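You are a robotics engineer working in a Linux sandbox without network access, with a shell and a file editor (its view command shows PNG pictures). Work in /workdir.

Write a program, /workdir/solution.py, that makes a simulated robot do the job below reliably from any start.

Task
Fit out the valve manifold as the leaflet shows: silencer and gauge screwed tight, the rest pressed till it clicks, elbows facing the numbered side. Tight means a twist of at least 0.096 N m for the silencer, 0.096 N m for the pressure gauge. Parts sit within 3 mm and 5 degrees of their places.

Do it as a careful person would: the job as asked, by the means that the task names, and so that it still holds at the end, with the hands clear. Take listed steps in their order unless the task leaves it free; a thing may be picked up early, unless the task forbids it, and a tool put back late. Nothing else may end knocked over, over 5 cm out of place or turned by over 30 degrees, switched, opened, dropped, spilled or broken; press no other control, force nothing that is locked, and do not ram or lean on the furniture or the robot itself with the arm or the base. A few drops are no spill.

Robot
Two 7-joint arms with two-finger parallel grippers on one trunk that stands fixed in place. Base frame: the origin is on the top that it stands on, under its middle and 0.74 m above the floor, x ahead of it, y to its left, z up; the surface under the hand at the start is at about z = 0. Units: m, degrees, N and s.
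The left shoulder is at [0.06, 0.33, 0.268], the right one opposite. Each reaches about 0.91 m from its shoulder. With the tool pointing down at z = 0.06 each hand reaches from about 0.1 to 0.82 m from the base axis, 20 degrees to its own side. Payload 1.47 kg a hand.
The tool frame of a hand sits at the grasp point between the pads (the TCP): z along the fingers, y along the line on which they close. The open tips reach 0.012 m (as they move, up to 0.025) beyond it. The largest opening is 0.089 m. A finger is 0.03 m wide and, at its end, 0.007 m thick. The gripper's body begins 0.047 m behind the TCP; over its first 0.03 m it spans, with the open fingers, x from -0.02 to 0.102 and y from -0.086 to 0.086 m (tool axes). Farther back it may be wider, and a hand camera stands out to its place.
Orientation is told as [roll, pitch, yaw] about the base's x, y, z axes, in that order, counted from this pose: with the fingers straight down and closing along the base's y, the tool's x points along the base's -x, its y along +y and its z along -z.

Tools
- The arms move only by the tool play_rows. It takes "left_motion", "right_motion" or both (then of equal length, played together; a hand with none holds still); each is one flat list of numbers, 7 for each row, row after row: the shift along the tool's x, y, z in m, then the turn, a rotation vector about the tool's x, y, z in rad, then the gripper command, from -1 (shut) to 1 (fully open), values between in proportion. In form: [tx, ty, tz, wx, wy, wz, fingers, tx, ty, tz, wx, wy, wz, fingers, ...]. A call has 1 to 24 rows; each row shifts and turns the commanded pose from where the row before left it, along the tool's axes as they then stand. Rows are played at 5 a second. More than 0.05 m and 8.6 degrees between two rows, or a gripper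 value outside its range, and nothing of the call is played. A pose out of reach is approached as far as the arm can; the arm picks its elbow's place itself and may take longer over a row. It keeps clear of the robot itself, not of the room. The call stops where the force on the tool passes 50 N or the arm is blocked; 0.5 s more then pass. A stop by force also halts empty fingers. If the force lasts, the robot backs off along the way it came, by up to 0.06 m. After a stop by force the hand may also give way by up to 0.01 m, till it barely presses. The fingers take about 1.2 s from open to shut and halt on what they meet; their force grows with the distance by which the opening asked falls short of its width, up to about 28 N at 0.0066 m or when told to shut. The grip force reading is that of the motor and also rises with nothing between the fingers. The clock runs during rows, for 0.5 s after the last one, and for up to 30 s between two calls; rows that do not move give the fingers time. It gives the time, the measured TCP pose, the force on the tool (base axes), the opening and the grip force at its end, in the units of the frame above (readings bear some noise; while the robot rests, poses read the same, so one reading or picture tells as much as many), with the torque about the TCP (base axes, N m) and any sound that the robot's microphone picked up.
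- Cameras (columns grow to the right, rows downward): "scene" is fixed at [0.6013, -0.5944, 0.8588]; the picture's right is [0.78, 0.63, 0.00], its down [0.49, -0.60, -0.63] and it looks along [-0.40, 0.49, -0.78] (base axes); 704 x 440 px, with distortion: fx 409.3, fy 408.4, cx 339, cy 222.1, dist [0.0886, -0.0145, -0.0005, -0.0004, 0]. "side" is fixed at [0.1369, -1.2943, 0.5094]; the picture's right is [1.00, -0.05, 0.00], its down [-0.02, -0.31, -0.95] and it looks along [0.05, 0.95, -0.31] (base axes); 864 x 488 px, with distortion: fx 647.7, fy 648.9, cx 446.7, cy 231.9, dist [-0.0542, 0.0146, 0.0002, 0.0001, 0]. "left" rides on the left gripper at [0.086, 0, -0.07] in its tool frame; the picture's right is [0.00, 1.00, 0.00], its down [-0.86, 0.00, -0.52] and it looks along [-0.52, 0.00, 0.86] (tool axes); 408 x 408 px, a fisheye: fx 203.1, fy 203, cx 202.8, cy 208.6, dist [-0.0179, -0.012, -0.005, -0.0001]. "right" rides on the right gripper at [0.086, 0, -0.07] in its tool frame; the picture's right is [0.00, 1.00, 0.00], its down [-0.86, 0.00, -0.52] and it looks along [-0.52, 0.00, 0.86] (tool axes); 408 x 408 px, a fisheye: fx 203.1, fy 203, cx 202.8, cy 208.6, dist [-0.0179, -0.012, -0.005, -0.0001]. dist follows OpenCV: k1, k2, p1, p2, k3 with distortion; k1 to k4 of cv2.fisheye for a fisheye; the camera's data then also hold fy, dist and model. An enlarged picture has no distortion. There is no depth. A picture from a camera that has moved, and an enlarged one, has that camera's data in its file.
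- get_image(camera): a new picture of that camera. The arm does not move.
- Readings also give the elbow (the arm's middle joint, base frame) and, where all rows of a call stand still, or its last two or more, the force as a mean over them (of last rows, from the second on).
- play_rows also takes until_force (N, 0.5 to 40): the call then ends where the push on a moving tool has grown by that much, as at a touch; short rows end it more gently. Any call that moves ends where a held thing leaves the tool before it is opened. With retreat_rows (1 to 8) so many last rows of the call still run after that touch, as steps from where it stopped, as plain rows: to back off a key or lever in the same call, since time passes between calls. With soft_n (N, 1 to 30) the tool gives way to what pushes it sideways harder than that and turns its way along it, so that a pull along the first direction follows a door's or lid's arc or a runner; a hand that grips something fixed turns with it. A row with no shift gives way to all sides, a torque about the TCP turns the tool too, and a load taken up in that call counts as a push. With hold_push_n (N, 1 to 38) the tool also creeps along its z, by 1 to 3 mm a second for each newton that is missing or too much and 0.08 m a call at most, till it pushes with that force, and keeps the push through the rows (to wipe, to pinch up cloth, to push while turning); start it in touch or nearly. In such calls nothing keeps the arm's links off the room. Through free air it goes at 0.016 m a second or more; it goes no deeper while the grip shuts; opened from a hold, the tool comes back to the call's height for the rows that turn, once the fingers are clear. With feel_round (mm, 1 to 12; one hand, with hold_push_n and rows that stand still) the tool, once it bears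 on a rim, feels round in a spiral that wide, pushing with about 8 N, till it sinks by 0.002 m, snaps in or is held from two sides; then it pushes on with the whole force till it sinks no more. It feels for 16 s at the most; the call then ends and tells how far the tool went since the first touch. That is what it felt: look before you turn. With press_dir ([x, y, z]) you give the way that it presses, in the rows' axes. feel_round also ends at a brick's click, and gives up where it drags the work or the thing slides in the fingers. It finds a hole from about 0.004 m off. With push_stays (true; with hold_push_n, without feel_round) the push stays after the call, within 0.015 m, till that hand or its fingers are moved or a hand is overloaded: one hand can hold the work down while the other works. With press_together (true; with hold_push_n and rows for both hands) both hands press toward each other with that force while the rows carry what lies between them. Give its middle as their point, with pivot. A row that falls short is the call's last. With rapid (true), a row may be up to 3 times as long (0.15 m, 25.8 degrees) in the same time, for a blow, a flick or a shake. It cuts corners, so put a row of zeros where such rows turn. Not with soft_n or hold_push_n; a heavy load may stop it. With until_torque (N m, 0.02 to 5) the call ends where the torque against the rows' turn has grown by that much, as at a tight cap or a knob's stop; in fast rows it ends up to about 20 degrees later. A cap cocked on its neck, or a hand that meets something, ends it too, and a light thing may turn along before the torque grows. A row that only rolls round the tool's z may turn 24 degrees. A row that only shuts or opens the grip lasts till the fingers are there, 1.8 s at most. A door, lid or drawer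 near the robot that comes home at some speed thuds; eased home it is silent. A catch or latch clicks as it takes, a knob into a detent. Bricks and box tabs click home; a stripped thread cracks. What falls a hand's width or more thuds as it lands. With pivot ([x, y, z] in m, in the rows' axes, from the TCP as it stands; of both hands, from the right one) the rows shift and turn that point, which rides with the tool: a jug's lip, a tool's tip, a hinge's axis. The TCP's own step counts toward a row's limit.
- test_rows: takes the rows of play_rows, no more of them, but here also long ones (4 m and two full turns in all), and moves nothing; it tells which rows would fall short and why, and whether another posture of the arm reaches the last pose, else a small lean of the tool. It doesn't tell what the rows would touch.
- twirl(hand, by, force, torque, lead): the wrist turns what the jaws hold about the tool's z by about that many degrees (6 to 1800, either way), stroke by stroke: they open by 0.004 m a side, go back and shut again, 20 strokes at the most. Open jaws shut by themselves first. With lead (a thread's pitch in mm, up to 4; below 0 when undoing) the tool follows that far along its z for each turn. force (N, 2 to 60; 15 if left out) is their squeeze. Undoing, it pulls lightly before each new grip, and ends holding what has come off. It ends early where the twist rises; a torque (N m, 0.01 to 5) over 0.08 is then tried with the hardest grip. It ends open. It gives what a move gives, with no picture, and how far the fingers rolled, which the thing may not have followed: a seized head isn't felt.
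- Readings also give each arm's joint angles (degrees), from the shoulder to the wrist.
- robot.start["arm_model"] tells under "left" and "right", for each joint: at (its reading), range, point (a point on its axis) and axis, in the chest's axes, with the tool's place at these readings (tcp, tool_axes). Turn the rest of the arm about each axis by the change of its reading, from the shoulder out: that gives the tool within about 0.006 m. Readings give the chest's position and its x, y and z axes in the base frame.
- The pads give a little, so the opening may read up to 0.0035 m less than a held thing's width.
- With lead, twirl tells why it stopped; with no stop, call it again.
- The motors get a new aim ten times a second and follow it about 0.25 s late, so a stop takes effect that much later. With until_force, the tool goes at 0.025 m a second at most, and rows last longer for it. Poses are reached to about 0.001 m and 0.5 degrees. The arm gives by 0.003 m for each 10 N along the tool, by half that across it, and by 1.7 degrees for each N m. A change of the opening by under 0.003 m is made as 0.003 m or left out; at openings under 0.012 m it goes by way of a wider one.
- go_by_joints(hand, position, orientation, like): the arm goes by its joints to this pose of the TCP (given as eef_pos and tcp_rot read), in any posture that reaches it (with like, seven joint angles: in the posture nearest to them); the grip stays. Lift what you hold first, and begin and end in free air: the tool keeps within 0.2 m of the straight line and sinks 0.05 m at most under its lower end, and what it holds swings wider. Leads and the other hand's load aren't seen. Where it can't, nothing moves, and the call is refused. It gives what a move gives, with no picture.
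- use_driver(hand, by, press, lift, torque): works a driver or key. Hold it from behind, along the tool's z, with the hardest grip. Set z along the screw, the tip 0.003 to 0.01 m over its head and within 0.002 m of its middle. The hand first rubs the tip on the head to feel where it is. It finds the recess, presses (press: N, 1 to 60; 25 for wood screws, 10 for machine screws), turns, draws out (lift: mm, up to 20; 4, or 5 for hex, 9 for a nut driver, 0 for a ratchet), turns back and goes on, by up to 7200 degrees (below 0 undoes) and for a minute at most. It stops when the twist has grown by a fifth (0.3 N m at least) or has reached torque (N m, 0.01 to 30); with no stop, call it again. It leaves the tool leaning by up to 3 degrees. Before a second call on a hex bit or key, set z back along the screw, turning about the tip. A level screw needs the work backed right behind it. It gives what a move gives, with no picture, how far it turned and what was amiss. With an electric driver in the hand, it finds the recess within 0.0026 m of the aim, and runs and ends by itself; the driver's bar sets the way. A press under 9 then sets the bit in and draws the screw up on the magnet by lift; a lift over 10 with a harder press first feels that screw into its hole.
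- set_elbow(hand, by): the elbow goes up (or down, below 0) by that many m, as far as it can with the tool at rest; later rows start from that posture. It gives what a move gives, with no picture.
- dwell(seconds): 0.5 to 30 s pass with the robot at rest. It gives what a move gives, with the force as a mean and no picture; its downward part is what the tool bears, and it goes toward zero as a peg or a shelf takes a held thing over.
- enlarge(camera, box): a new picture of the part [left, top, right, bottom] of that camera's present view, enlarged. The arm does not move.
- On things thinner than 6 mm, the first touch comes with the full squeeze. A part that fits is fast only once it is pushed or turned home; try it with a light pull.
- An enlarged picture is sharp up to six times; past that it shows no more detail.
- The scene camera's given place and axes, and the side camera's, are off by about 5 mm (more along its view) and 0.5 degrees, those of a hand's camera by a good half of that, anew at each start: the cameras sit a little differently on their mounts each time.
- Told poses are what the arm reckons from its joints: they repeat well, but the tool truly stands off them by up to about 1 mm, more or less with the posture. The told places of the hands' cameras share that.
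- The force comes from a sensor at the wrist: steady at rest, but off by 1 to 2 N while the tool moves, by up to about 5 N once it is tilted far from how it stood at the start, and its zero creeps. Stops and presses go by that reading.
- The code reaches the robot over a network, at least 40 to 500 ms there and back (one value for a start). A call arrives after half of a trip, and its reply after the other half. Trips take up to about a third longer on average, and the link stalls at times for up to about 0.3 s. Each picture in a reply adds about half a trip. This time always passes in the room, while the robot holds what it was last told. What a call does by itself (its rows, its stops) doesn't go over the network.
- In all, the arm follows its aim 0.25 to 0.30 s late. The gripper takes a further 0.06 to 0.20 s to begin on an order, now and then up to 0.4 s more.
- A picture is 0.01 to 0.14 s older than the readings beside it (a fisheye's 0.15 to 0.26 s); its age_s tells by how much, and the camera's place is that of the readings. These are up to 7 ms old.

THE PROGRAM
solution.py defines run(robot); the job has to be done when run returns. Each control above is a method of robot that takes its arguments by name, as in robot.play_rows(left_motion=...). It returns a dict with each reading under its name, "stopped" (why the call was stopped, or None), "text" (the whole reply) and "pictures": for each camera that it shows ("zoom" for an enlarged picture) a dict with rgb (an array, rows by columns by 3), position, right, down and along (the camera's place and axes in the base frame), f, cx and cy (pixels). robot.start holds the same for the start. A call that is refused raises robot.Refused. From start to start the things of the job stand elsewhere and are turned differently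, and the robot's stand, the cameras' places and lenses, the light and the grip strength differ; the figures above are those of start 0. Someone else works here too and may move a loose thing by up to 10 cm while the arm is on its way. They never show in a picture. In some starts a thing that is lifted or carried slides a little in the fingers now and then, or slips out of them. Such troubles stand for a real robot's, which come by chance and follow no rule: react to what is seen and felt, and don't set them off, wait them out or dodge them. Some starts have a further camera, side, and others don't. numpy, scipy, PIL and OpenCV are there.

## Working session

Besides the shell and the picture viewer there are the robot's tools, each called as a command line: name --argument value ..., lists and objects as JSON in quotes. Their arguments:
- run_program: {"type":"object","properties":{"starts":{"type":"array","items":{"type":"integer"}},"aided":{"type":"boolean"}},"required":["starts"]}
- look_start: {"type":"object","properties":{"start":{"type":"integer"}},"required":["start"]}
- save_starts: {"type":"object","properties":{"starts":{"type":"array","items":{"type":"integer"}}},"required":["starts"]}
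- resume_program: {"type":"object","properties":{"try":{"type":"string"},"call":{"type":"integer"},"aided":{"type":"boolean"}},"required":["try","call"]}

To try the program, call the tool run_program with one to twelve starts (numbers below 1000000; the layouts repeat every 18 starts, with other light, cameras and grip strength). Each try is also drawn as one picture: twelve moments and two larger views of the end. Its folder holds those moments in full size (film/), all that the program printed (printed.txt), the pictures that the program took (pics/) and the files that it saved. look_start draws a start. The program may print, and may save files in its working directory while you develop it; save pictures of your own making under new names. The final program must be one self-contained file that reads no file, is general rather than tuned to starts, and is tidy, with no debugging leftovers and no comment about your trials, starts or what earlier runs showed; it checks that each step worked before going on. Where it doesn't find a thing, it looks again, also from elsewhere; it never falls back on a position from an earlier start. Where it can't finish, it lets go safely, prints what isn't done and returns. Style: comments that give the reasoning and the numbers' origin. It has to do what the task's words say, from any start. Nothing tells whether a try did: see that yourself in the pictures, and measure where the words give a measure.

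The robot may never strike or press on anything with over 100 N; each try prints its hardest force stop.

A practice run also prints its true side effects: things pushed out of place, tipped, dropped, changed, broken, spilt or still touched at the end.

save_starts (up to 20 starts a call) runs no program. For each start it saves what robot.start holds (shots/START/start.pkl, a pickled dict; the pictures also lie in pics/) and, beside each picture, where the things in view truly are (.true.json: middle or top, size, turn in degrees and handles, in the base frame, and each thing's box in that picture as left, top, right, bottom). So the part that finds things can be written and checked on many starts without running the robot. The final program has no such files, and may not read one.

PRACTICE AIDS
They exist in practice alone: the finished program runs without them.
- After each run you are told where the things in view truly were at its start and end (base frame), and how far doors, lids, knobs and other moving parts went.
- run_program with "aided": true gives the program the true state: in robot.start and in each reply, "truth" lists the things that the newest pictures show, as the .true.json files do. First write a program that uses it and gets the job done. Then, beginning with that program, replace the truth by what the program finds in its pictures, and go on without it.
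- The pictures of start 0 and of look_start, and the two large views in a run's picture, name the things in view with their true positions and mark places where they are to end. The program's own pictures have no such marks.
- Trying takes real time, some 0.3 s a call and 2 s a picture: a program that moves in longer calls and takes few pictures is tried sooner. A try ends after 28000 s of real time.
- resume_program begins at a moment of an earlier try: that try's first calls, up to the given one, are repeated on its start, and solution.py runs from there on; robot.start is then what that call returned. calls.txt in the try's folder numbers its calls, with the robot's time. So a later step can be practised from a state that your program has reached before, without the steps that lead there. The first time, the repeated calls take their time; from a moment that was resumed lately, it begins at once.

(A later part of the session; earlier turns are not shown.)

```bash
cd /workdir/dev; cat p0_head.py p1_shape.py p2_view.py
```

```text
"""Fit out the valve manifold as its leaflet shows."""
import functools
import itertools
import math

import cv2
import numpy as np
from scipy.spatial import ConvexHull
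from scipy.spatial.distance import cdist
from scipy.spatial.transform import Rotation

MM = 0.001
X, Y, Z = np.eye(3)
HANDS = ("left", "right")
SIDE = {"left": 1, "right": -1}
OTHER = {"left": "right", "right": "left"}


class Trouble(Exception):
    """A step did not go as it should."""


class Stuck(Trouble):
    """A step cannot be done, and trying it again would not help."""


# ---------------------------------------------------------------- poses

def unit(v):
    return np.asarray(v, float) / np.linalg.norm(v)


def pose(R=None, p=(0, 0, 0)):
    T = np.eye(4)
    T[:3, :3] = np.eye(3) if R is None else R
    T[:3, 3] = p
    return T


def shift(x=0.0, y=0.0, z=0.0):
    return pose(p=(x, y, z))


def turn(axis, degrees):
    return pose(cv2.Rodrigues(unit(axis) * math.radians(degrees))[0])


def twist(v):
    """Pose from a shift (m) and a rotation vector (rad)."""
    return pose(cv2.Rodrigues(np.array(v[3:6], float))[0], v[:3])


def inv(T):
    return pose(T[:3, :3].T, -T[:3, :3].T @ T[:3, 3])


def apply(T, points):
    return np.asarray(points) @ T[:3, :3].T + T[:3, 3]


def rotvec(T):
    return Rotation.from_matrix(T[:3, :3]).as_rotvec()


def angle(T):
    return math.degrees(np.linalg.norm(rotvec(T)))


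def frame(z, x, p=(0, 0, 0)):
    """Pose with that z axis and with its x axis as near to x as can be."""
    z = unit(z)
    x = unit(x - z * np.dot(x, z))
    return pose(np.stack([x, np.cross(z, x), z], 1), p)


def moved(T, by):
    """T shifted along the base's axes."""
    return pose(T[:3, :3], T[:3, 3] + by)


DOWN = np.diag([-1.0, 1.0, -1.0])  # the tool's axes at roll = pitch = yaw = 0


def tool_pose(position, rpy):
    return pose(Rotation.from_euler("xyz", rpy, degrees=True).as_matrix() @ DOWN, position)


# ---------------------------------------------------------------- shapes

class Solid:
    """A convex piece of one colour. A mark is a flat patch printed on another piece."""

    def __init__(self, colour, points, mark=False):
        self.colour, self.mark = colour, mark
        self.points = np.array(points, float) * MM
        self.middle = self.points.mean(0)
        self.planes = np.unique(ConvexHull(self.points).equations.round(7), axis=0)

    def crossing(self, origin, rays):
        """Where each ray origin + t * ray enters and leaves the piece (a miss: enter > leave)."""
        height = self.planes[:, :3] @ origin + self.planes[:, 3]
        slope = rays @ self.planes[:, :3].T
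        t = -height / np.where(np.abs(slope) < 1e-12, 1e-12, slope)
        return np.where(slope <= -1e-12, t, -np.inf).max(1), np.where(slope > -1e-12, t, np.inf).min(1)

    def distance(self, points):
        """Distance to the farthest face: never more than the true one, negative inside."""
        return (points @ self.planes[:, :3].T + self.planes[:, 3]).max(1)


def box(colour, xs, ys, zs, mark=False):
    return Solid(colour, [(x, y, z) for x in xs for y in ys for z in zs], mark)


def lathe(colour, profile, at=(0, 0, 0), axis=Z, sides=20, mark=False):
    """A round piece from (height, diameter) pairs along an axis."""
    a = np.arange(sides) * 2 * np.pi / sides
    points = [(d / 2 * math.cos(t), d / 2 * math.sin(t), h) for h, d in profile for t in a]
    return Solid(colour, apply(frame(axis, Y if abs(axis[1]) < 0.5 else X, at), points), mark)


# ---------------------------------------------------------------- pictures

MAT, DARK, LIGHT, RED, GREEN, BLUE, BRASS, STEEL = range(8)


def ramp(v, low, high):
    return np.clip((v - low) / (high - low), 0, 1)


def hue(rgb):
    logs = np.log(rgb + 6)
    return logs[..., [0, 2]] - logs[..., 1:2]


def mat_among(colours, guess):
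    """The mat's colour among these, from a guess at it; the guess itself where little of it shows."""
    for _ in range(3):
        near = (np.linalg.norm(hue(colours) - hue(guess), axis=1) < 0.1) \
            & (np.abs(np.log((colours[:, 1] + 6) / guess[1])) < 0.5)
        if near.mean() > 0.08:
            guess = np.median(colours[near], 0)
    return guess


class View:
    """A hand camera's picture, with the tool's pose at that moment."""

    def __init__(self, picture, tool, eye):
        self.data, self.tool, self.eye = picture, tool, eye
        self.rgb = picture["rgb"].astype(np.float32)
        self.smooth = cv2.GaussianBlur(self.rgb, (0, 0), 0.7)

    def mat(self):
        """The mat's colour in this picture, which serves as its white balance."""
        return mat_among(self.smooth[::4, ::4].reshape(-1, 3), self.eye.mat)

    @property
    def camera(self):
        return self.tool @ self.eye.mount

    def pixels(self, points, T=None):
        """Pixels of points; T takes them into the camera's frame (default: from the base's)."""
        return pixels(self.data, apply(inv(self.camera) if T is None else T, points))

    def inside(self, uv, margin=3):
        h, w = self.rgb.shape[:2]
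        ok = (uv[..., 0] > margin) & (uv[..., 0] < w - 1 - margin) \
            & (uv[..., 1] > margin) & (uv[..., 1] < h - 1 - margin)
        if self.data.get("model") == "fisheye":  # the picture is a disc as wide as the frame
            ok &= np.hypot(uv[..., 0] - self.data["cx"], uv[..., 1] - self.data["cy"]) < w / 2 - margin
        return ok

    def sample(self, uv, image=None):
        uv = uv.astype(np.float32)
        return cv2.remap(self.smooth if image is None else image, uv[..., 0], uv[..., 1],
                         cv2.INTER_LINEAR, borderMode=cv2.BORDER_REPLICATE)

    def classes(self, rgb):
        """Each pixel's membership of MAT ... STEEL.

        With u = log(red / green) and v = log(blue / green), taken against the mat, grey lies at
        (0.24, 0.12), red at (1.4, 0), blue at (-0.15, 0.7), green at (-0.85, -0.45) and brass at
        (0.5, -0.35), in light and shade alike. The ramps stand about half way between these.
        Steel is any grey. It may mirror the mat, and so may black, which glare makes as bright as that.
        """
        logs = np.log(rgb / self.mat + 0.08)
        u, v = logs[..., 0] - logs[..., 1], logs[..., 2] - logs[..., 1]
        red = ramp(u + 0.5 * v, 0.55, 0.85)
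        blue = ramp(v - 0.5 * u, 0.2, 0.4)
        green = ramp(-u - v, 0.2, 0.4) * ramp(-np.maximum(u, v), 0.04, 0.12)
        brass = ramp(0.5 * u - v, 0.12, 0.3) * ramp(u, 0.1, 0.25) * (1 - red)
        plain = np.clip(1 - red - blue - green - brass, 0, 1)
        level = logs.mean(-1)
        grey = np.maximum(ramp(u + 0.5 * v, 0.07, 0.18), np.maximum(ramp(-level, 1.0, 1.3), ramp(level, 0.55, 0.75)))
        dark = np.maximum(grey * (1 - ramp(level, 0.0, 0.4)), 0.7 * ramp(-level, 0.4, 0.9))
        return np.stack([plain * (1 - grey), plain * dark, plain * grey * ramp(level, -0.35, 0.05),
                         red, green, blue, brass, plain * (0.55 + 0.45 * grey)], -1).astype(np.float32)


def pixels(lens, points):
    """Pixels of points given in the camera's frame: OpenCV's fisheye model, or a pinhole."""
    x, y, z = np.moveaxis(points, -1, 0)
    if lens.get("model") == "fisheye":
        r = np.hypot(x, y) + 1e-12
        t = np.arctan2(r, z)
        bent = np.minimum(t, 1.3)  # the polynomial holds only within the lens's field
        scale = t * np.polyval(list(lens["dist"][::-1]) + [1], bent * bent) / r
    else:
        scale = 1 / np.maximum(z, 1e-4)
    return np.stack([lens["f"] * x * scale + lens["cx"],
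                     lens.get("fy", lens["f"]) * y * scale + lens["cy"]], -1)


def rims(view, solids, T, screens=(), spacing=4):
    """Points on the visible outlines of the solids (T: their frame into the camera's).

    Returns the points, the outward normals in the picture and the colours inside.
    Screens are (solids, pose in the camera's frame) of other things that may hide them.
    """
    origin = inv(T)[:3, 3]
    out = []
    for solid in solids:
        seen = apply(T, solid.points)
        if seen[:, 2].min() < 0.02:
            continue
        corners = solid.points[cv2.convexHull((seen[:, :2] / seen[:, 2:]).astype(np.float32) * 1000,
                                              returnPoints=False).ravel()]
        corners = np.vstack([corners, corners[:1]])
        along = np.r_[0, np.cumsum(np.linalg.norm(np.diff(view.pixels(corners, T), axis=0), axis=1))]
        s = np.arange(spacing / 2, along[-1], max(spacing, along[-1] / 250))
        points, ahead, behind = (np.stack([np.interp((s + d) % along[-1], along, c) for c in corners.T], 1)
                                 for d in (0, 2.5, -2.5))
        uv = view.pixels(points, T)
        chord = view.pixels(ahead, T) - view.pixels(behind, T)
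        length = np.linalg.norm(chord, axis=1)
        keep = (length > 4.6) & view.inside(uv, 6)  # a short chord means a corner
        normals = np.stack([chord[:, 1], -chord[:, 0]], 1) / np.maximum(length, 1e-9)[:, None]
        # A point is of no use where another piece hides it or goes on in the same colour.
        beyond = points + 0.04 * (points - solid.middle)
        for other in solids:
            if other is not solid and not other.mark:
                enter, leave = other.crossing(origin, beyond - origin)
                same = other.colour == solid.colour and not solid.mark
                keep &= ~((enter < leave) & (same | (enter < 0.99)))
        for others, S in screens:
            there = inv(S)
            rays = apply(there @ T, beyond) - there[:3, 3]
            for other in others:
                enter, leave = other.crossing(there[:3, 3], rays)
                keep &= ~((enter < leave) & (leave > 0) & ((enter < 0.99) | (other.colour == solid.colour)))
        out.append((points[keep], normals[keep], np.full(keep.sum(), solid.colour)))
    if not out:
        return np.zeros((0, 3)), np.zeros((0, 2)), np.zeros(0, int)
    return [np.concatenate(part) for part in zip(*out)]


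def edges(view, uv, normals, colours, reach):
    """Along each normal, the offset (px) of the best edge within reach, and its strength."""
    span = int(math.ceil(reach)) + 4
    steps = np.arange(-span, span + 1)
    profile = view.sample(uv[:, None] + steps[None, :, None] * normals[:, None])
    inner, outer = profile[:, :-4], profile[:, 4:]
    # A change of hue counts for more than one of brightness, which a shadow also makes.
    ratio = np.log(outer + 12) - np.log(inner + 12)
    bright = ratio.mean(2, keepdims=True)
    contrast = np.sqrt(bright[..., 0] ** 2 + 9 * ((ratio - bright) ** 2).sum(2))
    likeness = np.take_along_axis(view.classes(profile), colours[:, None, None], 2)[..., 0]
    contrast *= 0.15 + np.maximum(likeness[:, :-4] - likeness[:, 4:], 0)
    offsets = steps[2:-2]
    best = (contrast * np.exp(-0.5 * (offsets / (0.8 * reach)) ** 2))[:, 2:-2].argmax(1) + 2
    # The edge lies at the centroid of the steepest change between the colours on its two sides.
    rows = np.arange(len(uv))
    way = outer[rows, best] - inner[rows, best]
    slope = np.einsum("ijk,ik->ij", profile[:, 2:] - profile[:, :-2], way)
    around = best[:, None] + 1 + np.arange(-3, 4)
    slope = np.take_along_axis(slope, around, 1)
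    weight = np.maximum(slope - 0.4 * slope.max(1, keepdims=True), 0) + 1e-9
    return (weight * steps[1:-1][around]).sum(1) / weight.sum(1), contrast[rows, best]


def fit(sights, sigma, reaches):
    """Least-squares fit of outlines to the pictures' edges.

    sights: (view, solids, place, screens), where place(x) is the solids' pose in that camera's
    frame for the unknowns x. These start at 0 and have the prior spread sigma.
    Returns x and the share of the outlines that ends on an edge.
    """
    sigma = np.array(sigma, float)
    x, share = np.zeros(len(sigma)), 0.0
    for reach in reaches:
        gaps, slopes, trust = [], [], []
        for view, solids, place, screens in sights:
            points, normals, colours = rims(view, solids, place(x), screens)
            if len(points) < 5:
                continue
            uv = view.pixels(points, place(x))
            offset, strength = edges(view, uv, normals, colours, reach)
            slopes.append(np.stack([((view.pixels(points, place(x + d)) - uv) * normals).sum(1) * 1000
                                    for d in np.diag(sigma / 1000)], 1))
            gaps.append(offset)
            trust.append(np.clip(strength / 0.15 - 0.3, 0, 1))
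        if not gaps:
            return x, 0.0
        gaps, J, trust = np.concatenate(gaps), np.concatenate(slopes), np.concatenate(trust)
        step = np.zeros(len(x))
        for scale in (reach / 2, reach / 3, reach / 4, reach / 4):
            # Cauchy weights; neighbouring points err alike, so each counts as good to 2 px.
            w = trust / (1 + ((gaps - J @ step) / scale) ** 2) / 4
            step = np.linalg.solve(J.T @ (w[:, None] * J) + np.eye(len(x)), J.T @ (w * gaps) - x / sigma)
        x = x + step * sigma
        share = float(np.mean(trust * (np.abs(gaps - J @ step) < 1.5)))
    return x, share
```

```bash
cd /workdir/dev; cat p3_eye.py p4_parts.py p5_arm.py
```

```text
class Eye:
    """What is known of one hand's camera: its place on the tool and how it shows the mat."""

    def __init__(self, picture, tool):
        axes = np.stack([picture[k] for k in ("right", "down", "along")], 1)
        self.mount = inv(tool) @ pose(Rotation.from_matrix(axes).as_matrix(), picture["position"])
        self.lens = {k: v for k, v in picture.items() if k != "rgb"}
        self.size, self.calibrated = picture["rgb"].shape[0], False
        self.learn_mat([picture["rgb"]])

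    def learn_mat(self, pictures):
        """The mat is the greenest large area that the pictures show."""
        colours = np.vstack([cv2.blur(rgb.astype(np.float32), (5, 5))[:len(rgb) * 3 // 5:2, ::2].reshape(-1, 3)
                             for rgb in pictures])
        colours = colours[colours.sum(1) > 60]
        order = np.argsort(hue(colours).sum(1))
        self.mat = mat_among(colours, np.median(colours[order[len(order) // 20:len(order) // 5]], 0))

    def calibrate(self, view, width):
        """The camera sits some 3 mm off its given place along each axis: the fingers show where.

        A true fit finds over half of their outlines and a false one under a third.
        """
        outline, tries = hand_outline(width), []
        for guess in sorted(itertools.product((0, -5, 5, -10, 10), repeat=3), key=np.linalg.norm):
            first = moved(self.mount, np.array(guess) * MM)
            x, share = fit([(view, outline, lambda x: inv(twist(x) @ first), [])],
                           [0.006] * 3 + [0.005] * 3, (14, 10, 6, 3, 2, 2))
            tries.append((share, twist(x) @ first))
            if share > 0.52 and len(tries) >= 7:
                break
        share, mount = max(tries, key=lambda t: t[0])
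        if share < 1 / 3:
            raise Trouble("a hand's camera does not show its own fingers")
        self.mount, self.calibrated = mount, True


# ---------------------------------------------------------------- the gripper

WIDEST = 0.0888


def tips(width):
    """How far the fingertips reach beyond the TCP: they ride on links 55 mm long."""
    return math.sqrt(0.055 ** 2 - (width / 2 - 0.0089) ** 2) - 0.030


def hand_outline(width):
    """What a camera sees of a gripper: the pads, the fingers and the edge of its body."""
    def slab(side, half, inner, outer, end, radius):
        arc = [(half - radius + radius * math.cos(a), end - radius + radius * math.sin(a))
               for a in np.radians([0, 30, 60, 90])] + [(half, -37)]
        return Solid(DARK, [(s * x, side * (width / 2 / MM + y), tips(width) / MM + z)
                            for x, z in arc for s in (-1, 1) for y in (inner, outer)])

    return [slab(side, *size) for side in (-1, 1)
            for size in ((14.6, -0.2, 1.8, -0.95, 2.7), (16, 1.3, 6.2, 0, 3.9), (16, 1.3, 7.4, -9.2, 0.5))] \
        + [box(LIGHT, (5, 24.7), (-24, 24), (-76, -46.5))]


def hand_boxes(width):
    """Boxes (mm, tool frame) that hold the fingers, and those that hold the rest of the hand."""
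    w, t = width / 2 / MM, tips(width) / MM
    fingers = [((-16, 16), sorted((side * w, side * (w + thick))), (t - top, t - bottom))
               for side in (-1, 1) for thick, bottom, top in ((6.5, 0, 9), (13, 9, 25), (21, 25, 45))]
    links = 53 + 0.8 * w
    return fingers, [((-20, 20), (-links, links), (-77, t - 45)),
                     ((-28, 28), (-52, 52), (-77, -46)),
                     ((-38, 38), (-52, 52), (-150, -77)),
                     ((20, 102), (-22, 22), (-90, -54)),    # the camera on its stalk
                     ((-56, -30), (-25, 25), (-120, -78)),  # the connector
                     ((-48, 48), (-48, 48), (-280, -150))]  # the wrist


def hand_solids(width):
    return [box(DARK, *sides) for sides in sum(hand_boxes(width), [])]


@functools.lru_cache(maxsize=None)
def hand_cloud(millimetres, margin):
    """Points all over the hand at that opening, with the fingers widened by the margin (mm)."""
    def skin(sides, grow, spacing):
        axes = [np.linspace(a - g, b + g, int((b - a + 2 * g) / spacing) + 2) for (a, b), g in zip(sides, grow)]
        grid = np.stack(np.meshgrid(*axes), -1).reshape(-1, 3)
        return grid[((grid == grid.min(0)) | (grid == grid.max(0))).sum(1) >= 1]

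    fingers, rest = hand_boxes(millimetres * MM)
    return np.vstack([skin(sides, (margin, margin, 0), 5) for sides in fingers]
                     + [skin(sides, [margin + 3] * 3, 20) for sides in rest]) * MM


# ---------------------------------------------------------------- the parts

class Kind:
    """A sort of part. Its frame: z up and x toward the back as it is fitted, origin underneath.

    rests: the directions in that frame that can point down, the usual ones first.
    give: where along z the hand holds it that picks it off its side, and its width across x there.
    take: x and z of the fingertips of the hand that fits it, and its width across y there.
    """

    def __init__(self, name, solids, rests, give, take, round_=False, thread=False):
        self.name, self.solids, self.rests = name, solids, [unit(rest) for rest in rests]
        self.give, self.take = np.array(give) * MM, np.array(take) * MM
        self.round, self.thread = round_, thread
        self.points = np.vstack([solid.points for solid in solids])
        self.middle = (self.points.min(0) + self.points.max(0)) / 2
        # Its main colours, and a third of the least area (mm2) that these cover in any view.
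        bulk = max(solids, key=lambda solid: ConvexHull(solid.points).volume)
        self.colours = [solid.colour for solid in solids if solid is bulk or solid.mark]
        self.least = np.prod(np.sort(np.ptp(bulk.points, axis=0) / MM)[:2]) / 3

    def skin(self):
        """Points all over its surface, about 2 mm apart."""
        points = [self.points]
        for solid in self.solids:
            for a, b, c in solid.points[ConvexHull(solid.points).simplices]:
                count = int(max(map(np.linalg.norm, (b - a, c - a, c - b))) / (2 * MM)) + 1
                points.append([a + ((b - a) * i + (c - a) * j) / count
                               for i in range(count + 1) for j in range(count + 1 - i)])
        points = np.vstack(points)
        return points[np.unique(np.rint(points / (1.5 * MM)), axis=0, return_index=True)[1]]

    def resting(self, down, yaw, at):
        """Its pose with that direction down and its middle over a point of the ground."""
        T = turn(Z, yaw) @ inv(frame(-down, X if abs(down[0]) < 0.9 else Z))
        return moved(T, at - apply(T, self.middle) * (1, 1, 0) + Z * (self.points @ down).max())


def valve(name, colour):
    return Kind(name, [box(colour, (-36, 36), (-10, 10), (0, 28)), box(DARK, (9.2, 35.8), (-9.7, 9.7), (28, 46))],
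                [Y, -Y, -Z, (-18, 0, 45), X, -X], give=(13, 72), take=(-12, 9, 20))


def block(xs, ys, top):
    return [box(STEEL, xs, ys, (-32, top)), box(LIGHT, xs, ys, (top, top + 0.01), mark=True)]


# All sizes are in mm, measured on close-ups from the hands' cameras.
BLUE_VALVE, RED_VALVE, GREEN_VALVE = valve("blue valve", BLUE), valve("red valve", RED), valve("green valve", GREEN)
PLATE = Kind("blanking plate",
             [box(DARK, (-36, 36), (-10, 10), (0, 18)), box(LIGHT, (24, 31.3), (-7.2, 7.2), (18, 18.1), mark=True)],
             [-Z, Y, -Y, Z], give=(6, 72), take=(-14, 7, 20))
ELBOW = Kind("elbow",
             [lathe(STEEL, [(0, 6.6), (0.7, 7.6), (16, 7.6)]), lathe(DARK, [(16, 13.5), (40, 13.5), (42, 9.6)]),
              lathe(DARK, [(0, 12.6), (18, 12.6)], (0, 0, 33.6), -X),
              lathe(BLUE, [(18, 14.1), (22, 14.1)], (0, 0, 33.6), -X)],
             [Y, -Y, Z], give=(-2, 8), take=(-4, 19.5, 13.5))
STOPPER = Kind("stopper",
               [lathe(RED, [(0, 6.8), (0.6, 7.8), (16, 7.8)]),
                lathe(RED, [(16, 11.8), (17.5, 14.8), (32.5, 14.8), (34, 11.8)])],
               [Y, Z, -Z], give=(-2, 8), take=(0, 19.5, 14.8), round_=True)
SILENCER = Kind("silencer",
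                [lathe(BRASS, [(0, 11), (1, 12.4), (8, 12.4)]), lathe(BRASS, [(8, 19.4), (16.3, 19.4)], sides=6),
                 lathe(BRASS, [(16.3, 16), (30, 16), (43.8, 11.9)])],
                [Y, -Z, Z], give=(1, 18.5), take=(0, 20, 16), round_=True, thread=True)
GAUGE = Kind("gauge",
             [lathe(BRASS, [(0, 11), (1, 12.4), (8, 12.4)]), lathe(BRASS, [(8, 16), (19, 16)]),
              lathe(DARK, [(19, 39.6), (39.3, 39.6)], sides=32), lathe(LIGHT, [(39.3, 36), (39.4, 36)], mark=True)],
             [-Z, (0, 0.8, -0.6), Y, Z], give=(29, 40), take=(0, 22, 40), round_=True, thread=True)

# The manifold's frame lies in the middle of its top, with the numbered side toward -x.
MANIFOLD_TOP = 0.032
STATION = {number: 45 * (3 - number) for number in range(1, 6)}  # y, from the left to the right
MANIFOLD = block((-60, 60), (-175, 175), 0) \
    + [box(DARK, (-14.8, 54.8), (y - 9.4, y + 9.4), (0, 0.3), mark=True) for y in STATION.values()] \
    + [lathe(BRASS, [(0, 16), (7, 16)], (-45, y, 0)) for y in STATION.values()] \
    + [lathe(DARK, [(0, 13), (0.1, 13)], (0, y, 0), mark=True) for y in (-148, 148)]
PEGS = [lathe(STEEL, [(0, across), (6, across), (8.3, across - 3)], (x, y, 0), mark=True)
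        for y in STATION.values() for x, across in ((-2, 10), (42, 6))]
FLANGES = [box(DARK, (-56, 56), sorted((175 * side, 194 * side)), (-32, -26)) for side in (-1, 1)] \
    + [lathe(DARK, [(-26, 9), (-22, 9)], (x, 185 * side, 0)) for side in (-1, 1) for x in (-40, 40)]
HOLDER = block((-26.5, 85), (-433, -233), -10)  # the block bolted down beside it

# The leaflet's steps in their order, each with the part's place (mm) in the manifold's frame.
STEPS = [(kind, (20, STATION[number], 0), f"at station {number}") for kind, number in
         ((BLUE_VALVE, 1), (RED_VALVE, 2), (BLUE_VALVE, 3), (GREEN_VALVE, 5), (PLATE, 4))] \
    + [(kind, (-45, STATION[number], -9), f"in port {number}") for kind, number in
       ((ELBOW, 1), (ELBOW, 2), (ELBOW, 3), (ELBOW, 5), (STOPPER, 4))] \
    + [(SILENCER, (0, -148, -8), "in the right-hand hole"), (GAUGE, (0, 148, -8), "in the left-hand hole")]


# ---------------------------------------------------------------- arms

FOLDED = 172  # the elbow's angle beyond which it is near its stop at 181 degrees
FLIPPED = -30  # plans bend the wrist back by 20 degrees at most; beyond this it has flipped over


class Arm:
    """One arm's kinematics. Plans keep the third joint at 0, which is the elbow-up posture."""

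    def __init__(self, start, hand):
        model = start["arm_model"][hand]
        chest = pose(np.array(start["chest axes"]).T, start["chest position"])
        self.at, self.range = np.array(model["at"]), np.array(model["range"])
        self.points = apply(chest, model["point"])
        self.axes = np.array(model["axis"]) @ chest[:3, :3].T
        self.tool = chest @ pose(Rotation.from_matrix(np.array(model["tool_axes"]).T).as_matrix(), model["tcp"])
        self.shoulder = self.points[0]

    def forward(self, joints):
        """The tool's pose, and a point and the axis of each joint."""
        T, points, axes = np.eye(4), [], []
        for point, axis, change in zip(self.points, self.axes, np.radians(joints - self.at)):
            points.append(apply(T, point))
            axes.append(T[:3, :3] @ axis)
            R = cv2.Rodrigues(axis * change)[0]
            T = T @ pose(R, point - R @ point)
        return T @ self.tool, np.array(points), np.array(axes)

    def joints(self, T):
        """Joint angles for a tool pose by damped Newton steps, limits aside; None if too far."""
        wrist = apply(T, (0, 0, -0.25)) - self.shoulder
        q = np.array([self.axes[0, 2] * math.degrees(math.atan2(wrist[1], wrist[0])), 0, 0, 120, 0, 60, 0.0])
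        now = self.forward(q)
        q[6] = math.degrees(now[2][6] @ rotvec(T @ inv(now[0])))
        free = [0, 1, 3, 4, 5, 6]
        for _ in range(30):
            now, points, axes = self.forward(q)
            error = np.r_[T[:3, 3] - now[:3, 3], 0.3 * rotvec(T @ inv(now))]
            if np.linalg.norm(error) < 2e-4:
                return (q + 180) % 360 - 180 + 360 * (np.arange(7) == 3) * (q > 180)
            J = np.vstack([np.cross(axes, now[:3, 3] - points).T, 0.3 * axes.T])[:, free]
            step = np.degrees(J.T @ np.linalg.solve(J @ J.T + 1e-4 * np.eye(6), error))
            q[free] += step * min(1, 30 / np.abs(step).max())
        return None

    def allows(self, joints, folded):
        """Whether each joint has some room left, the wrist's roll the most, and the elbow is still bent.

        Where it has to, the arm gets 20 mm nearer to its own foot by swinging its folded elbow aside.
        """
        room = np.minimum(joints - self.range[:, 0], self.range[:, 1] - joints)
        return joints[3] > 35 and bool(np.all(room > (4, 4, 4, -2.5 if folded else 3, 4, 4, 15)))

    def spine(self, joints):
        """Points along the middle of the arm, from its foot to the gripper's body."""
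        T, points, _ = self.forward(joints)
        knots = np.vstack([self.shoulder * (1, 1, 0), points[[0, 3, 5, 6]], apply(T, (0, 0, -0.09))])
        return np.concatenate([np.linspace(a, b, 5) for a, b in zip(knots, knots[1:])])


def straight(start, end, step=0.048, swing=8.3):
    """Poses from just after start to end, close enough to be one row each."""
    change = inv(start) @ end
    count = math.ceil(max(np.linalg.norm(change[:3, 3]) / step, angle(change) / swing, 1e-6))
    whole = np.r_[change[:3, 3], rotvec(change)]
    return [start @ twist(whole * k / count) for k in range(1, count + 1)]


def paced(poses):
    """As few of these closely spaced poses, after the first, as keep each step within a row."""
    path = poses[:1]
    for this, following in zip(poses, poses[1:]):
        if len(straight(path[-1], following)) > 1:
            path += straight(path[-1], this)
    return path[1:] + straight(path[-1], poses[-1])


class Body:
    """The robot's controls in terms of poses, with the latest readings."""

    def __init__(self, robot):
        self.robot, self.state = robot, dict(robot.start)
        self.arms = {hand: Arm(robot.start, hand) for hand in HANDS}
        self.eyes = {hand: Eye(robot.start["pictures"][hand], self.tool(hand)) for hand in HANDS}
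        self.asked = {hand: self.width(hand) for hand in HANDS}
        self.clicked = False  # whether a part has been heard to snap in, and not to pop out again

    def call(self, control, **arguments):
        try:
            reply = getattr(self.robot, control)(**arguments)
        except self.robot.Refused as refusal:
            raise Trouble(f"{control} was refused: {refusal}")
        self.state.update(reply)
        heard = str(reply.get("heard", ""))
        if "snap" in heard or "pop" in heard:
            self.clicked = heard.rfind("snap") > heard.rfind("pop")
        return reply

    def tool(self, hand):
        return tool_pose(self.state[hand + "_eef_pos"], self.state[hand + "_tcp_rot"])

    def width(self, hand):
        return self.state[hand + "_grip_width"]

    def joints(self, hand):
        return np.array(self.state[hand + "_joint angles"])

    def rows(self, hand, path):
        grip = float(np.clip(2 * self.asked[hand] / WIDEST - 1, -1, 1))
        steps = [inv(a) @ b for a, b in zip([self.tool(hand)] + path, path)]
        return [[*map(float, step[:3, 3]), *map(float, rotvec(step)), grip] for step in steps]

    def follow(self, paths, **options):
        """Play one path for each hand named. Returns why the motion was stopped, or None."""
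        count = max(map(len, paths.values()))
        rows = {hand: self.rows(hand, path + path[-1:] * (count - len(path))) for hand, path in paths.items()}
        for first in range(0, count, 24):
            motions = {hand + "_motion": sum(own[first:first + 24], []) for hand, own in rows.items()}
            if self.call("play_rows", **motions, **options)["stopped"]:
                break
        return self.state["stopped"]

    def line(self, hand, T, step=0.048, **options):
        return self.follow({hand: straight(self.tool(hand), T, step)}, **options)

    def posture(self, hand, T, like):
        """Go by the joints to T, in the posture nearest to these angles."""
        rpy = Rotation.from_matrix(T[:3, :3] @ DOWN).as_euler("xyz", degrees=True)
        self.call("go_by_joints", hand=hand, position=T[:3, 3].tolist(), orientation=rpy.tolist(), like=like.tolist())

    def grip(self, hand, width):
        self.asked[hand] = width
        self.follow({hand: [self.tool(hand)]})

    def picture(self, hand, box=None):
        """The hand camera's whole view, or the part in a box of its pixels, enlarged."""
        if box is None:
            picture = self.call("get_image", camera=hand)["pictures"][hand]
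        else:
            picture = self.call("enlarge", camera=hand, box=[int(v) for v in box])["pictures"]["zoom"]
        return View(picture, self.tool(hand), self.eyes[hand])

    def close_up(self, hand, points):
        """An enlarged picture of the points, up to the six times that stay sharp."""
        eye = self.eyes[hand]
        uv = pixels(eye.lens, apply(inv(self.tool(hand) @ eye.mount), points))
        half = np.clip(np.ptp(uv, axis=0).max() / 2, eye.size / 12, eye.size / 3)
        middle = np.clip((uv.min(0) + uv.max(0)) / 2, half, eye.size - 1 - half)
        return self.picture(hand, np.r_[middle - half, middle + half])
```

```bash
cd /workdir/dev; cat p6_world.py p7_find.py
```

```text
# ---------------------------------------------------------------- the bench

class Thing:
    """A part with its pose, the way that it rests and how well the pictures bore it out."""

    def __init__(self, kind, T, down=-Z, score=1.0):
        self.kind, self.pose, self.down, self.score = kind, T, down, score

    @property
    def middle(self):
        return apply(self.pose, self.kind.middle)

    @property
    def points(self):
        return apply(self.pose, self.kind.skin)

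    def overlaps(self, other):
        """Whether a third of one of the two lies within 4 mm of the other."""
        if np.linalg.norm(self.middle - other.middle) > 0.08:
            return False
        near = cdist(self.points[::5, :2], other.points[::5, :2]) < 4 * MM
        return max(near.any(0).mean(), near.any(1).mean()) > 1 / 3


class Heights:
    """The height of whatever stands on the table, for each square millimetre."""

    CORNER, SHAPE = np.array([-200, -1000]), (1100, 2000)
    BRACKET = box(DARK, (-120, 80), (-28, 28), (90, 122))  # on the robot's foot, with free air under it

    def __init__(self, z=None):
        self.z = np.zeros(self.SHAPE, np.float32) if z is None else z.copy()

    def cells(self, points):
        ij = np.rint(np.asarray(points)[..., :2] / MM).astype(int) - self.CORNER
        return tuple(np.moveaxis(np.clip(ij, 0, np.array(self.SHAPE) - 1), -1, 0))

    def at(self, points):
        return self.z[self.cells(points)]

    def add(self, solids, T):
        for solid in solids:
            i, j = self.cells(apply(T, solid.points))
            grid = np.mgrid[i.min():i.max() + 1, j.min():j.max() + 1].reshape(2, -1)
            ground = np.c_[(grid.T + self.CORNER) * MM, np.zeros(grid.shape[1])]
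            sky = apply(inv(T), ground.mean(0) + 100 * Z)  # so far up that its rays are all but plumb
            enter, leave = solid.crossing(sky, apply(inv(T), ground) - sky)
            self.z[tuple(grid)] = np.maximum(self.z[tuple(grid)], np.where(enter < leave, 100 * (1 - enter), 0))
        return self

    def fits(self, T, points):
        """Whether points of a frame at T all stay above what stands there."""
        points = apply(T, points)
        return bool(np.all(points[:, 2] >= self.at(points))) and self.BRACKET.distance(points).min() > 5 * MM


class Bench:
    """What stands where."""

    def __init__(self, shoulders):
        self.manifold, self.loose, self.fitted = None, [], []
        # The robot itself: a foot and a leaning pole in the middle, and the arms' columns.
        self.robot = [lathe(STEEL, [(0, 104), (122, 104)]), box(DARK, (-120, 15), (-20, 20), (0, 500))] \
            + [lathe(STEEL, profile, (x / MM, y / MM, 0)) for x, y, _ in shoulders
               for profile in ([(0, 128), (14, 128)], [(0, 100), (400, 100)])]
        self.fixed = Heights().add(self.robot, np.eye(4))
        self.top = None  # the cells of the table where a part can lie

    def place(self, millimetres):
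        return self.manifold @ shift(*np.array(millimetres) * MM)

    def seat(self, kind):
        """The place that the next part of this kind is to have."""
        return next(self.place(place) for other, place, _ in STEPS[len(self.fitted):] if other is kind)

    def missing(self):
        """The kinds of the parts that are still to be fitted."""
        return list(dict.fromkeys(kind for kind, _, _ in STEPS[len(self.fitted):]))

    def standing(self):
        """The manifold and all on it, as (solids, pose)."""
        return [(FLANGES + HOLDER + MANIFOLD + PEGS, self.manifold)] \
            + [(thing.kind.solids, thing.pose) for thing in self.fitted]

    def heights(self, *without):
        heights = Heights(self.fixed.z)
        for thing in self.fitted + self.loose:
            if thing not in without:
                heights.add(thing.kind.solids, thing.pose)
        return heights

    def enter(self, thing):
        """Add a loose part. Two that overlap are the same seen twice, and the better sight counts."""
        same = [other for other in self.loose if thing.overlaps(other)]
        if thing.score > max([0.1] + [other.score for other in same]):
            self.loose = [other for other in self.loose if other not in same] + [thing]


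class Chart:
    """A picture's colour classes redrawn on the table's plane, a pixel to the millimetre."""

    def __init__(self, view, width):
        self.view, self.lens = view, view.camera[:3, 3]
        # Beyond 55 degrees from the plumb line things hide one another and grow too coarse.
        around = np.mgrid[-1:1:150j, -1:1:150j].reshape(2, -1).T
        around = around[np.hypot(*around.T) < 1] * 1.43 * self.lens[2] + self.lens[:2]
        around = around[view.inside(view.pixels(np.c_[around, np.zeros(len(around))]))] / MM
        self.corner = np.floor(around.min(0)).astype(int)
        size = np.ceil(np.ptp(around, axis=0) / 4).astype(int)
        ground = self.ground(np.moveaxis(np.mgrid[:4 * size[0], :4 * size[1]], 0, -1))
        uv = view.pixels(ground)
        classes = view.classes(view.smooth)
        self.classes = np.concatenate([view.sample(uv, classes[..., k:k + 4].copy()) for k in (0, 4)], -1)
        origin = view.eye.mount[:3, 3]
        rays = apply(inv(view.tool), ground[2::4, 2::4].reshape(-1, 3)) - origin
        hidden = np.zeros(len(rays), bool)
        for solid in hand_solids(width):
            enter, leave = solid.crossing(origin, rays)
            hidden |= (enter < leave) & (enter > 0.05 * MM / self.lens[2]) & (solid.distance(origin[None]) > 0.01)
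        hidden = cv2.dilate(hidden.reshape(size).astype(np.uint8), np.ones((3, 3))).repeat(4, 0).repeat(4, 1)
        self.seen = view.inside(uv) & (hidden == 0) \
            & (np.linalg.norm(ground - self.lens, axis=-1) < 1.74 * self.lens[2])

    def ground(self, ij, z=0.0):
        """The points at height z that these pixels show."""
        points = np.concatenate([(ij + self.corner) * MM, np.zeros(np.shape(ij)[:-1] + (1,))], -1)
        return points + (self.lens - points) * z / self.lens[2]

    def pixels(self, points):
        rays = points - self.lens
        return (self.lens[:2] - rays[..., :2] * self.lens[2] / np.minimum(rays[..., 2:], -0.02)) / MM - self.corner

    def shows(self, thing):
        ij = np.rint(self.pixels(thing.points)).astype(int)
        return bool(np.all((ij >= 0) & (ij < self.seen.shape))) and self.seen[tuple(ij.T)].mean() > 0.9

    def paint(self, image, solids, T, corner=(0, 0)):
        """Draw the solids' classes, the far ones first and the marks that face the camera last."""
        lens = apply(inv(T), self.lens)
        for solid in sorted(solids, key=lambda s: (s.mark, 0 if s.mark else -np.linalg.norm(s.middle - lens))):
            if not solid.mark or lens[2] > solid.middle[2]:
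                ji = (self.pixels(apply(T, solid.points)) - corner)[:, ::-1]
                cv2.fillConvexPoly(image, cv2.convexHull(np.rint(ji * 8).astype(np.int32)), solid.colour, shift=3)
        return image


def reframe(image, corner, new_corner, new_shape):
    """An image of the table, cut or padded to another window."""
    return cv2.warpAffine(image.astype(np.float32), np.c_[np.eye(2), (corner - new_corner)[::-1]], new_shape[::-1])


def halved(image):
    high, wide = image.shape[0] // 2, image.shape[1] // 2
    return cv2.resize(image[:2 * high, :2 * wide].astype(np.float32), (wide, high), interpolation=cv2.INTER_AREA)


def grown(mask, by):
    """A mask widened by so many pixels."""
    return cv2.distanceTransform((~mask).astype(np.uint8), cv2.DIST_L2, 5) <= by


def opened(mask, across):
    """What is left of a mask where a disc that wide (px) fits into it."""
    return grown(~grown(~mask, across / 2), across / 2 + 1)


# ---------------------------------------------------------------- finding things

def refit(solids, T, about, views, sigma, reaches, screens=()):
    """The pose near T that fits the pictures best, and the share of the outlines found.

    sigma: how far it may be off along and round the axes of the frame `about` (mm, degrees).
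    """
    def place(x):
        return about @ twist(x) @ inv(about) @ T

    x, share = fit([(view, solids, lambda x, C=inv(view.camera): C @ place(x),
                     [(others, inv(view.camera) @ S) for others, S in screens]) for view in views],
                   np.r_[np.array(sigma[:3]) * MM, np.radians(sigma[3:])], reaches)
    return place(x), share


def refit_held(solids, T, pinch, axis, view, sigma, screens):
    """Refit a held part; where that goes badly, also as if it had slid down or swung between the pads."""
    best = (T, 0.0)
    for swing, slide in itertools.product((0, 8, -8, 16, -16, 25, -25), (0, 5 * MM)):
        if best[1] < 0.65:
            found, guessed = pinch @ turn(axis, swing) @ inv(pinch) @ moved(T, -slide * Z), bool(swing or slide)
            for _ in range(3 if guessed else 1):  # a repeated fit forgets its guess
                found, share = refit(solids, found, pinch, [view], sigma, (16, 10, 6, 3, 2), screens)
            best = max(best, (found, share - 0.08 * guessed), key=lambda result: result[1])
    return best


def find_manifold(charts):
    """The manifold's pose from its light top with five dark gaskets, or None."""
    found = []
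    for chart in charts:
        contrast = halved(chart.seen * (chart.classes[..., LIGHT] - chart.classes[..., DARK]))
        contrast = cv2.copyMakeBorder(contrast, *[60] * 4, cv2.BORDER_CONSTANT)
        for yaw in range(-20, 21, 4):
            T = shift(*chart.lens[:2], MANIFOLD_TOP) @ turn(Z, yaw)
            middle = chart.pixels(T[:3, 3])
            drawn = chart.paint(np.zeros((280, 440), np.uint8), MANIFOLD[1:], T, middle - (140, 220))[::2, ::2]
            pattern = (drawn == LIGHT) - 4.0 * (drawn == DARK) - 0.5 * (drawn == MAT)
            match = cv2.matchTemplate(contrast, pattern.astype(np.float32), cv2.TM_CCORR)
            at = 2 * (np.array(np.unravel_index(match.argmax(), match.shape)) + (70, 110) - 60)
            found.append((match.max(), pose(T[:3, :3], chart.ground(at, MANIFOLD_TOP))))
    T = max(found, key=lambda f: f[0])[1]
    T, share = refit(MANIFOLD[1:], T, T, [chart.view for chart in charts],
                     (10, 10, 0.5, 0.1, 0.1, 3), (8, 5, 3, 2))
    return T if share > 0.5 else None


def lay_out(bench, charts):
    """Enter the manifold, the extent of the mat and the large things on it: leaflet, bin and carton.

    Each of those is taken to rise from its near edge as the leaflet does, at 60 degrees and to 0.27 m.
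    """
    bench.fixed.add(*bench.standing()[0])
    mat = np.max([reframe(chart.seen * chart.classes[..., MAT], chart.corner, Heights.CORNER, Heights.SHAPE)
                  for chart in charts], 0)
    mat = opened(mat > 0.5, 25)  # the leaflet's green print is narrower
    _, labels, stats, _ = cv2.connectedComponentsWithStats(mat.astype(np.uint8))
    table = np.zeros(Heights.SHAPE, np.uint8)
    outline = cv2.findNonZero((labels == 1 + stats[1:, 4].argmax()).astype(np.uint8))
    cv2.fillConvexPoly(table, cv2.convexHull(outline), 1)
    large = opened(~mat & ~grown(bench.fixed.z > 0, 25), 90)  # wider than a few parts side by side
    large[:bench.fixed.cells(bench.place((100, 0, 0))[:3, 3])[0]] = False
    large = grown(large, 20) & ~mat & (table > 0)  # the disc had rounded the corners
    rise = np.minimum(0.015 + 1.73 * MM * np.cumsum(large, 0), 0.27)
    bench.fixed.z = np.maximum(bench.fixed.z, (np.cumsum(large, 0) > 0) * rise).astype(np.float32)
    bench.top = (table > 0) & ~grown(np.cumsum(large, 0) > 0, 4)


def best_matches(chart, gain, window, kind, down, at):
    """The pose with that side down that accounts for most of a window of the chart, and the best reversed one.

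    Each comes after the total that it accounts for.
    """
    colours = sorted({solid.colour for solid in kind.solids})
    gain = halved(gain[window][..., colours])
    matches = []
    for yaw in [0] if kind.round and abs(down[2]) == 1 else range(0, 360, 12):
        T = kind.resting(down, yaw, at)
        outline = chart.pixels(apply(T, kind.points))
        corner = np.floor(outline.min(0))
        drawn = chart.paint(np.zeros(np.ceil(outline.max(0) - corner).astype(int) + 2, np.uint8),
                            kind.solids, T, corner)
        pattern = halved(drawn[..., None] == colours)
        if np.any(np.greater(pattern.shape, gain.shape)):
            continue
        match = 4 * cv2.matchTemplate(gain, pattern, cv2.TM_CCORR)
        found = 2 * np.array(np.unravel_index(match.argmax(), match.shape)) + [w.start for w in window]
        level = apply(T, kind.middle)[2]
        by = chart.ground(found, level) - chart.ground(corner, level)
        matches.append((match.max(), Thing(kind, moved(T, by), down)))
    matches.sort(key=lambda match: -match[0])
    return matches[:1] + [match for match in matches if angle(inv(match[1].pose) @ matches[0][1].pose) > 120][:1]


def borne_out(chart, bench, expected, total, thing):
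    """Fit a matched part's outline to the picture and give it its score. Returns the share found."""
    drawn = chart.paint(np.zeros_like(expected), thing.kind.solids, thing.pose)
    # What lies before steel, or before a ground of its own colour, could not have added to the total.
    telling = np.count_nonzero((drawn > 0) & (drawn != expected) & (expected != STEEL))
    thing.score, share = min(total / max(telling, 0.4 * np.count_nonzero(drawn), 1), 1), 0
    if thing.score > 0.35:
        scale = chart.view.data["f"] * MM / np.linalg.norm(thing.middle - chart.lens)  # pixels per mm
        thing.pose, share = refit(thing.kind.solids, thing.pose, shift(*thing.middle), [chart.view],
                                  (4, 4, 0.3, 1, 1, 10), np.maximum(scale * np.array([4, 2, 1, 0.5]), 2),
                                  bench.standing()[:1])
    thing.score *= share
    return share


def find_parts(chart, bench):
    """Enter the loose parts that a chart shows, but for those already well known.

    Wherever it differs from the bare bench, the part is put that explains most of the
    difference, and so on until nothing is left. Then each outline is fitted to the picture.
    """
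    expected = np.zeros(chart.seen.shape, np.uint8)
    for solids, T in bench.standing():
        chart.paint(expected, solids, T)
    known = chart.paint(np.zeros_like(expected), bench.robot + [Heights.BRACKET], np.eye(4))
    for thing in bench.loose:
        if thing.score > 0.5:
            chart.paint(known, thing.kind.solids, thing.pose)
    usable = chart.seen & (reframe(bench.top, Heights.CORNER, chart.corner, chart.seen.shape) > 0) \
        & ~grown(known > 0, 5) \
        & ~opened((chart.classes[..., MAT] < 0.5) & ~grown(expected > 0, 4) & chart.seen, 80)  # an arm in view
    explained = np.take_along_axis(chart.classes, expected[..., None], -1)
    # Blur eats into a part's edges, so a pixel that fails to match counts less than one that does.
    gain = (chart.classes - explained) * usable[..., None]
    gain[gain < 0] *= 0.6
    left = opened(usable & (explained[..., 0] < 0.5), 5)
    while True:
        count, labels, stats, middles = cv2.connectedComponentsWithStats(left.astype(np.uint8))
        label = 1 + stats[1:, 4].argmax() if count > 1 else 0
        if not label or stats[label, 4] < 120:
            return
        blob = labels == label
        j, i, wide, high = stats[label, :4]
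        window = np.s_[max(i - 35, 0):i + high + 35, max(j - 35, 0):j + wide + 35]
        at = chart.ground(middles[label, ::-1], 0.01) * (1, 1, 0)
        for level in (0.022, MANIFOLD_TOP):  # a part that fell may lie on the holder or the manifold
            above = chart.ground(middles[label, ::-1], level + 0.007)
            if abs(bench.fixed.at(above) - level) < 0.009:
                at = above * (1, 1, 0) + level * Z
        area = chart.classes[blob].sum(0)
        matches = []
        for kind in bench.missing():
            for rank, down in enumerate(kind.rests if area[kind.colours].sum() > kind.least else []):
                matches += [(total * (1 - 0.02 * rank), thing)  # where two fit alike, the usual rest wins
                            for total, thing in best_matches(chart, gain, window, kind, down, at)]
        matches.sort(key=lambda match: -match[0])
        if not matches or matches[0][0] < 80:
            left &= ~blob
            continue
        # Between poses that cover nearly the same patch, the outlines decide.
        _, thing = max([(total, thing) for total, thing in matches[:5] if total > 0.85 * matches[0][0]],
                       key=lambda match: match[0] * (0.3 + borne_out(chart, bench, expected, *match)))
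        taken = grown(chart.paint(np.zeros_like(expected), thing.kind.solids, thing.pose) > 0, 2)
        left &= ~(taken if (taken & blob).any() else blob)
        gain[taken] = np.minimum(gain[taken], 0)
        bench.enter(thing)
```

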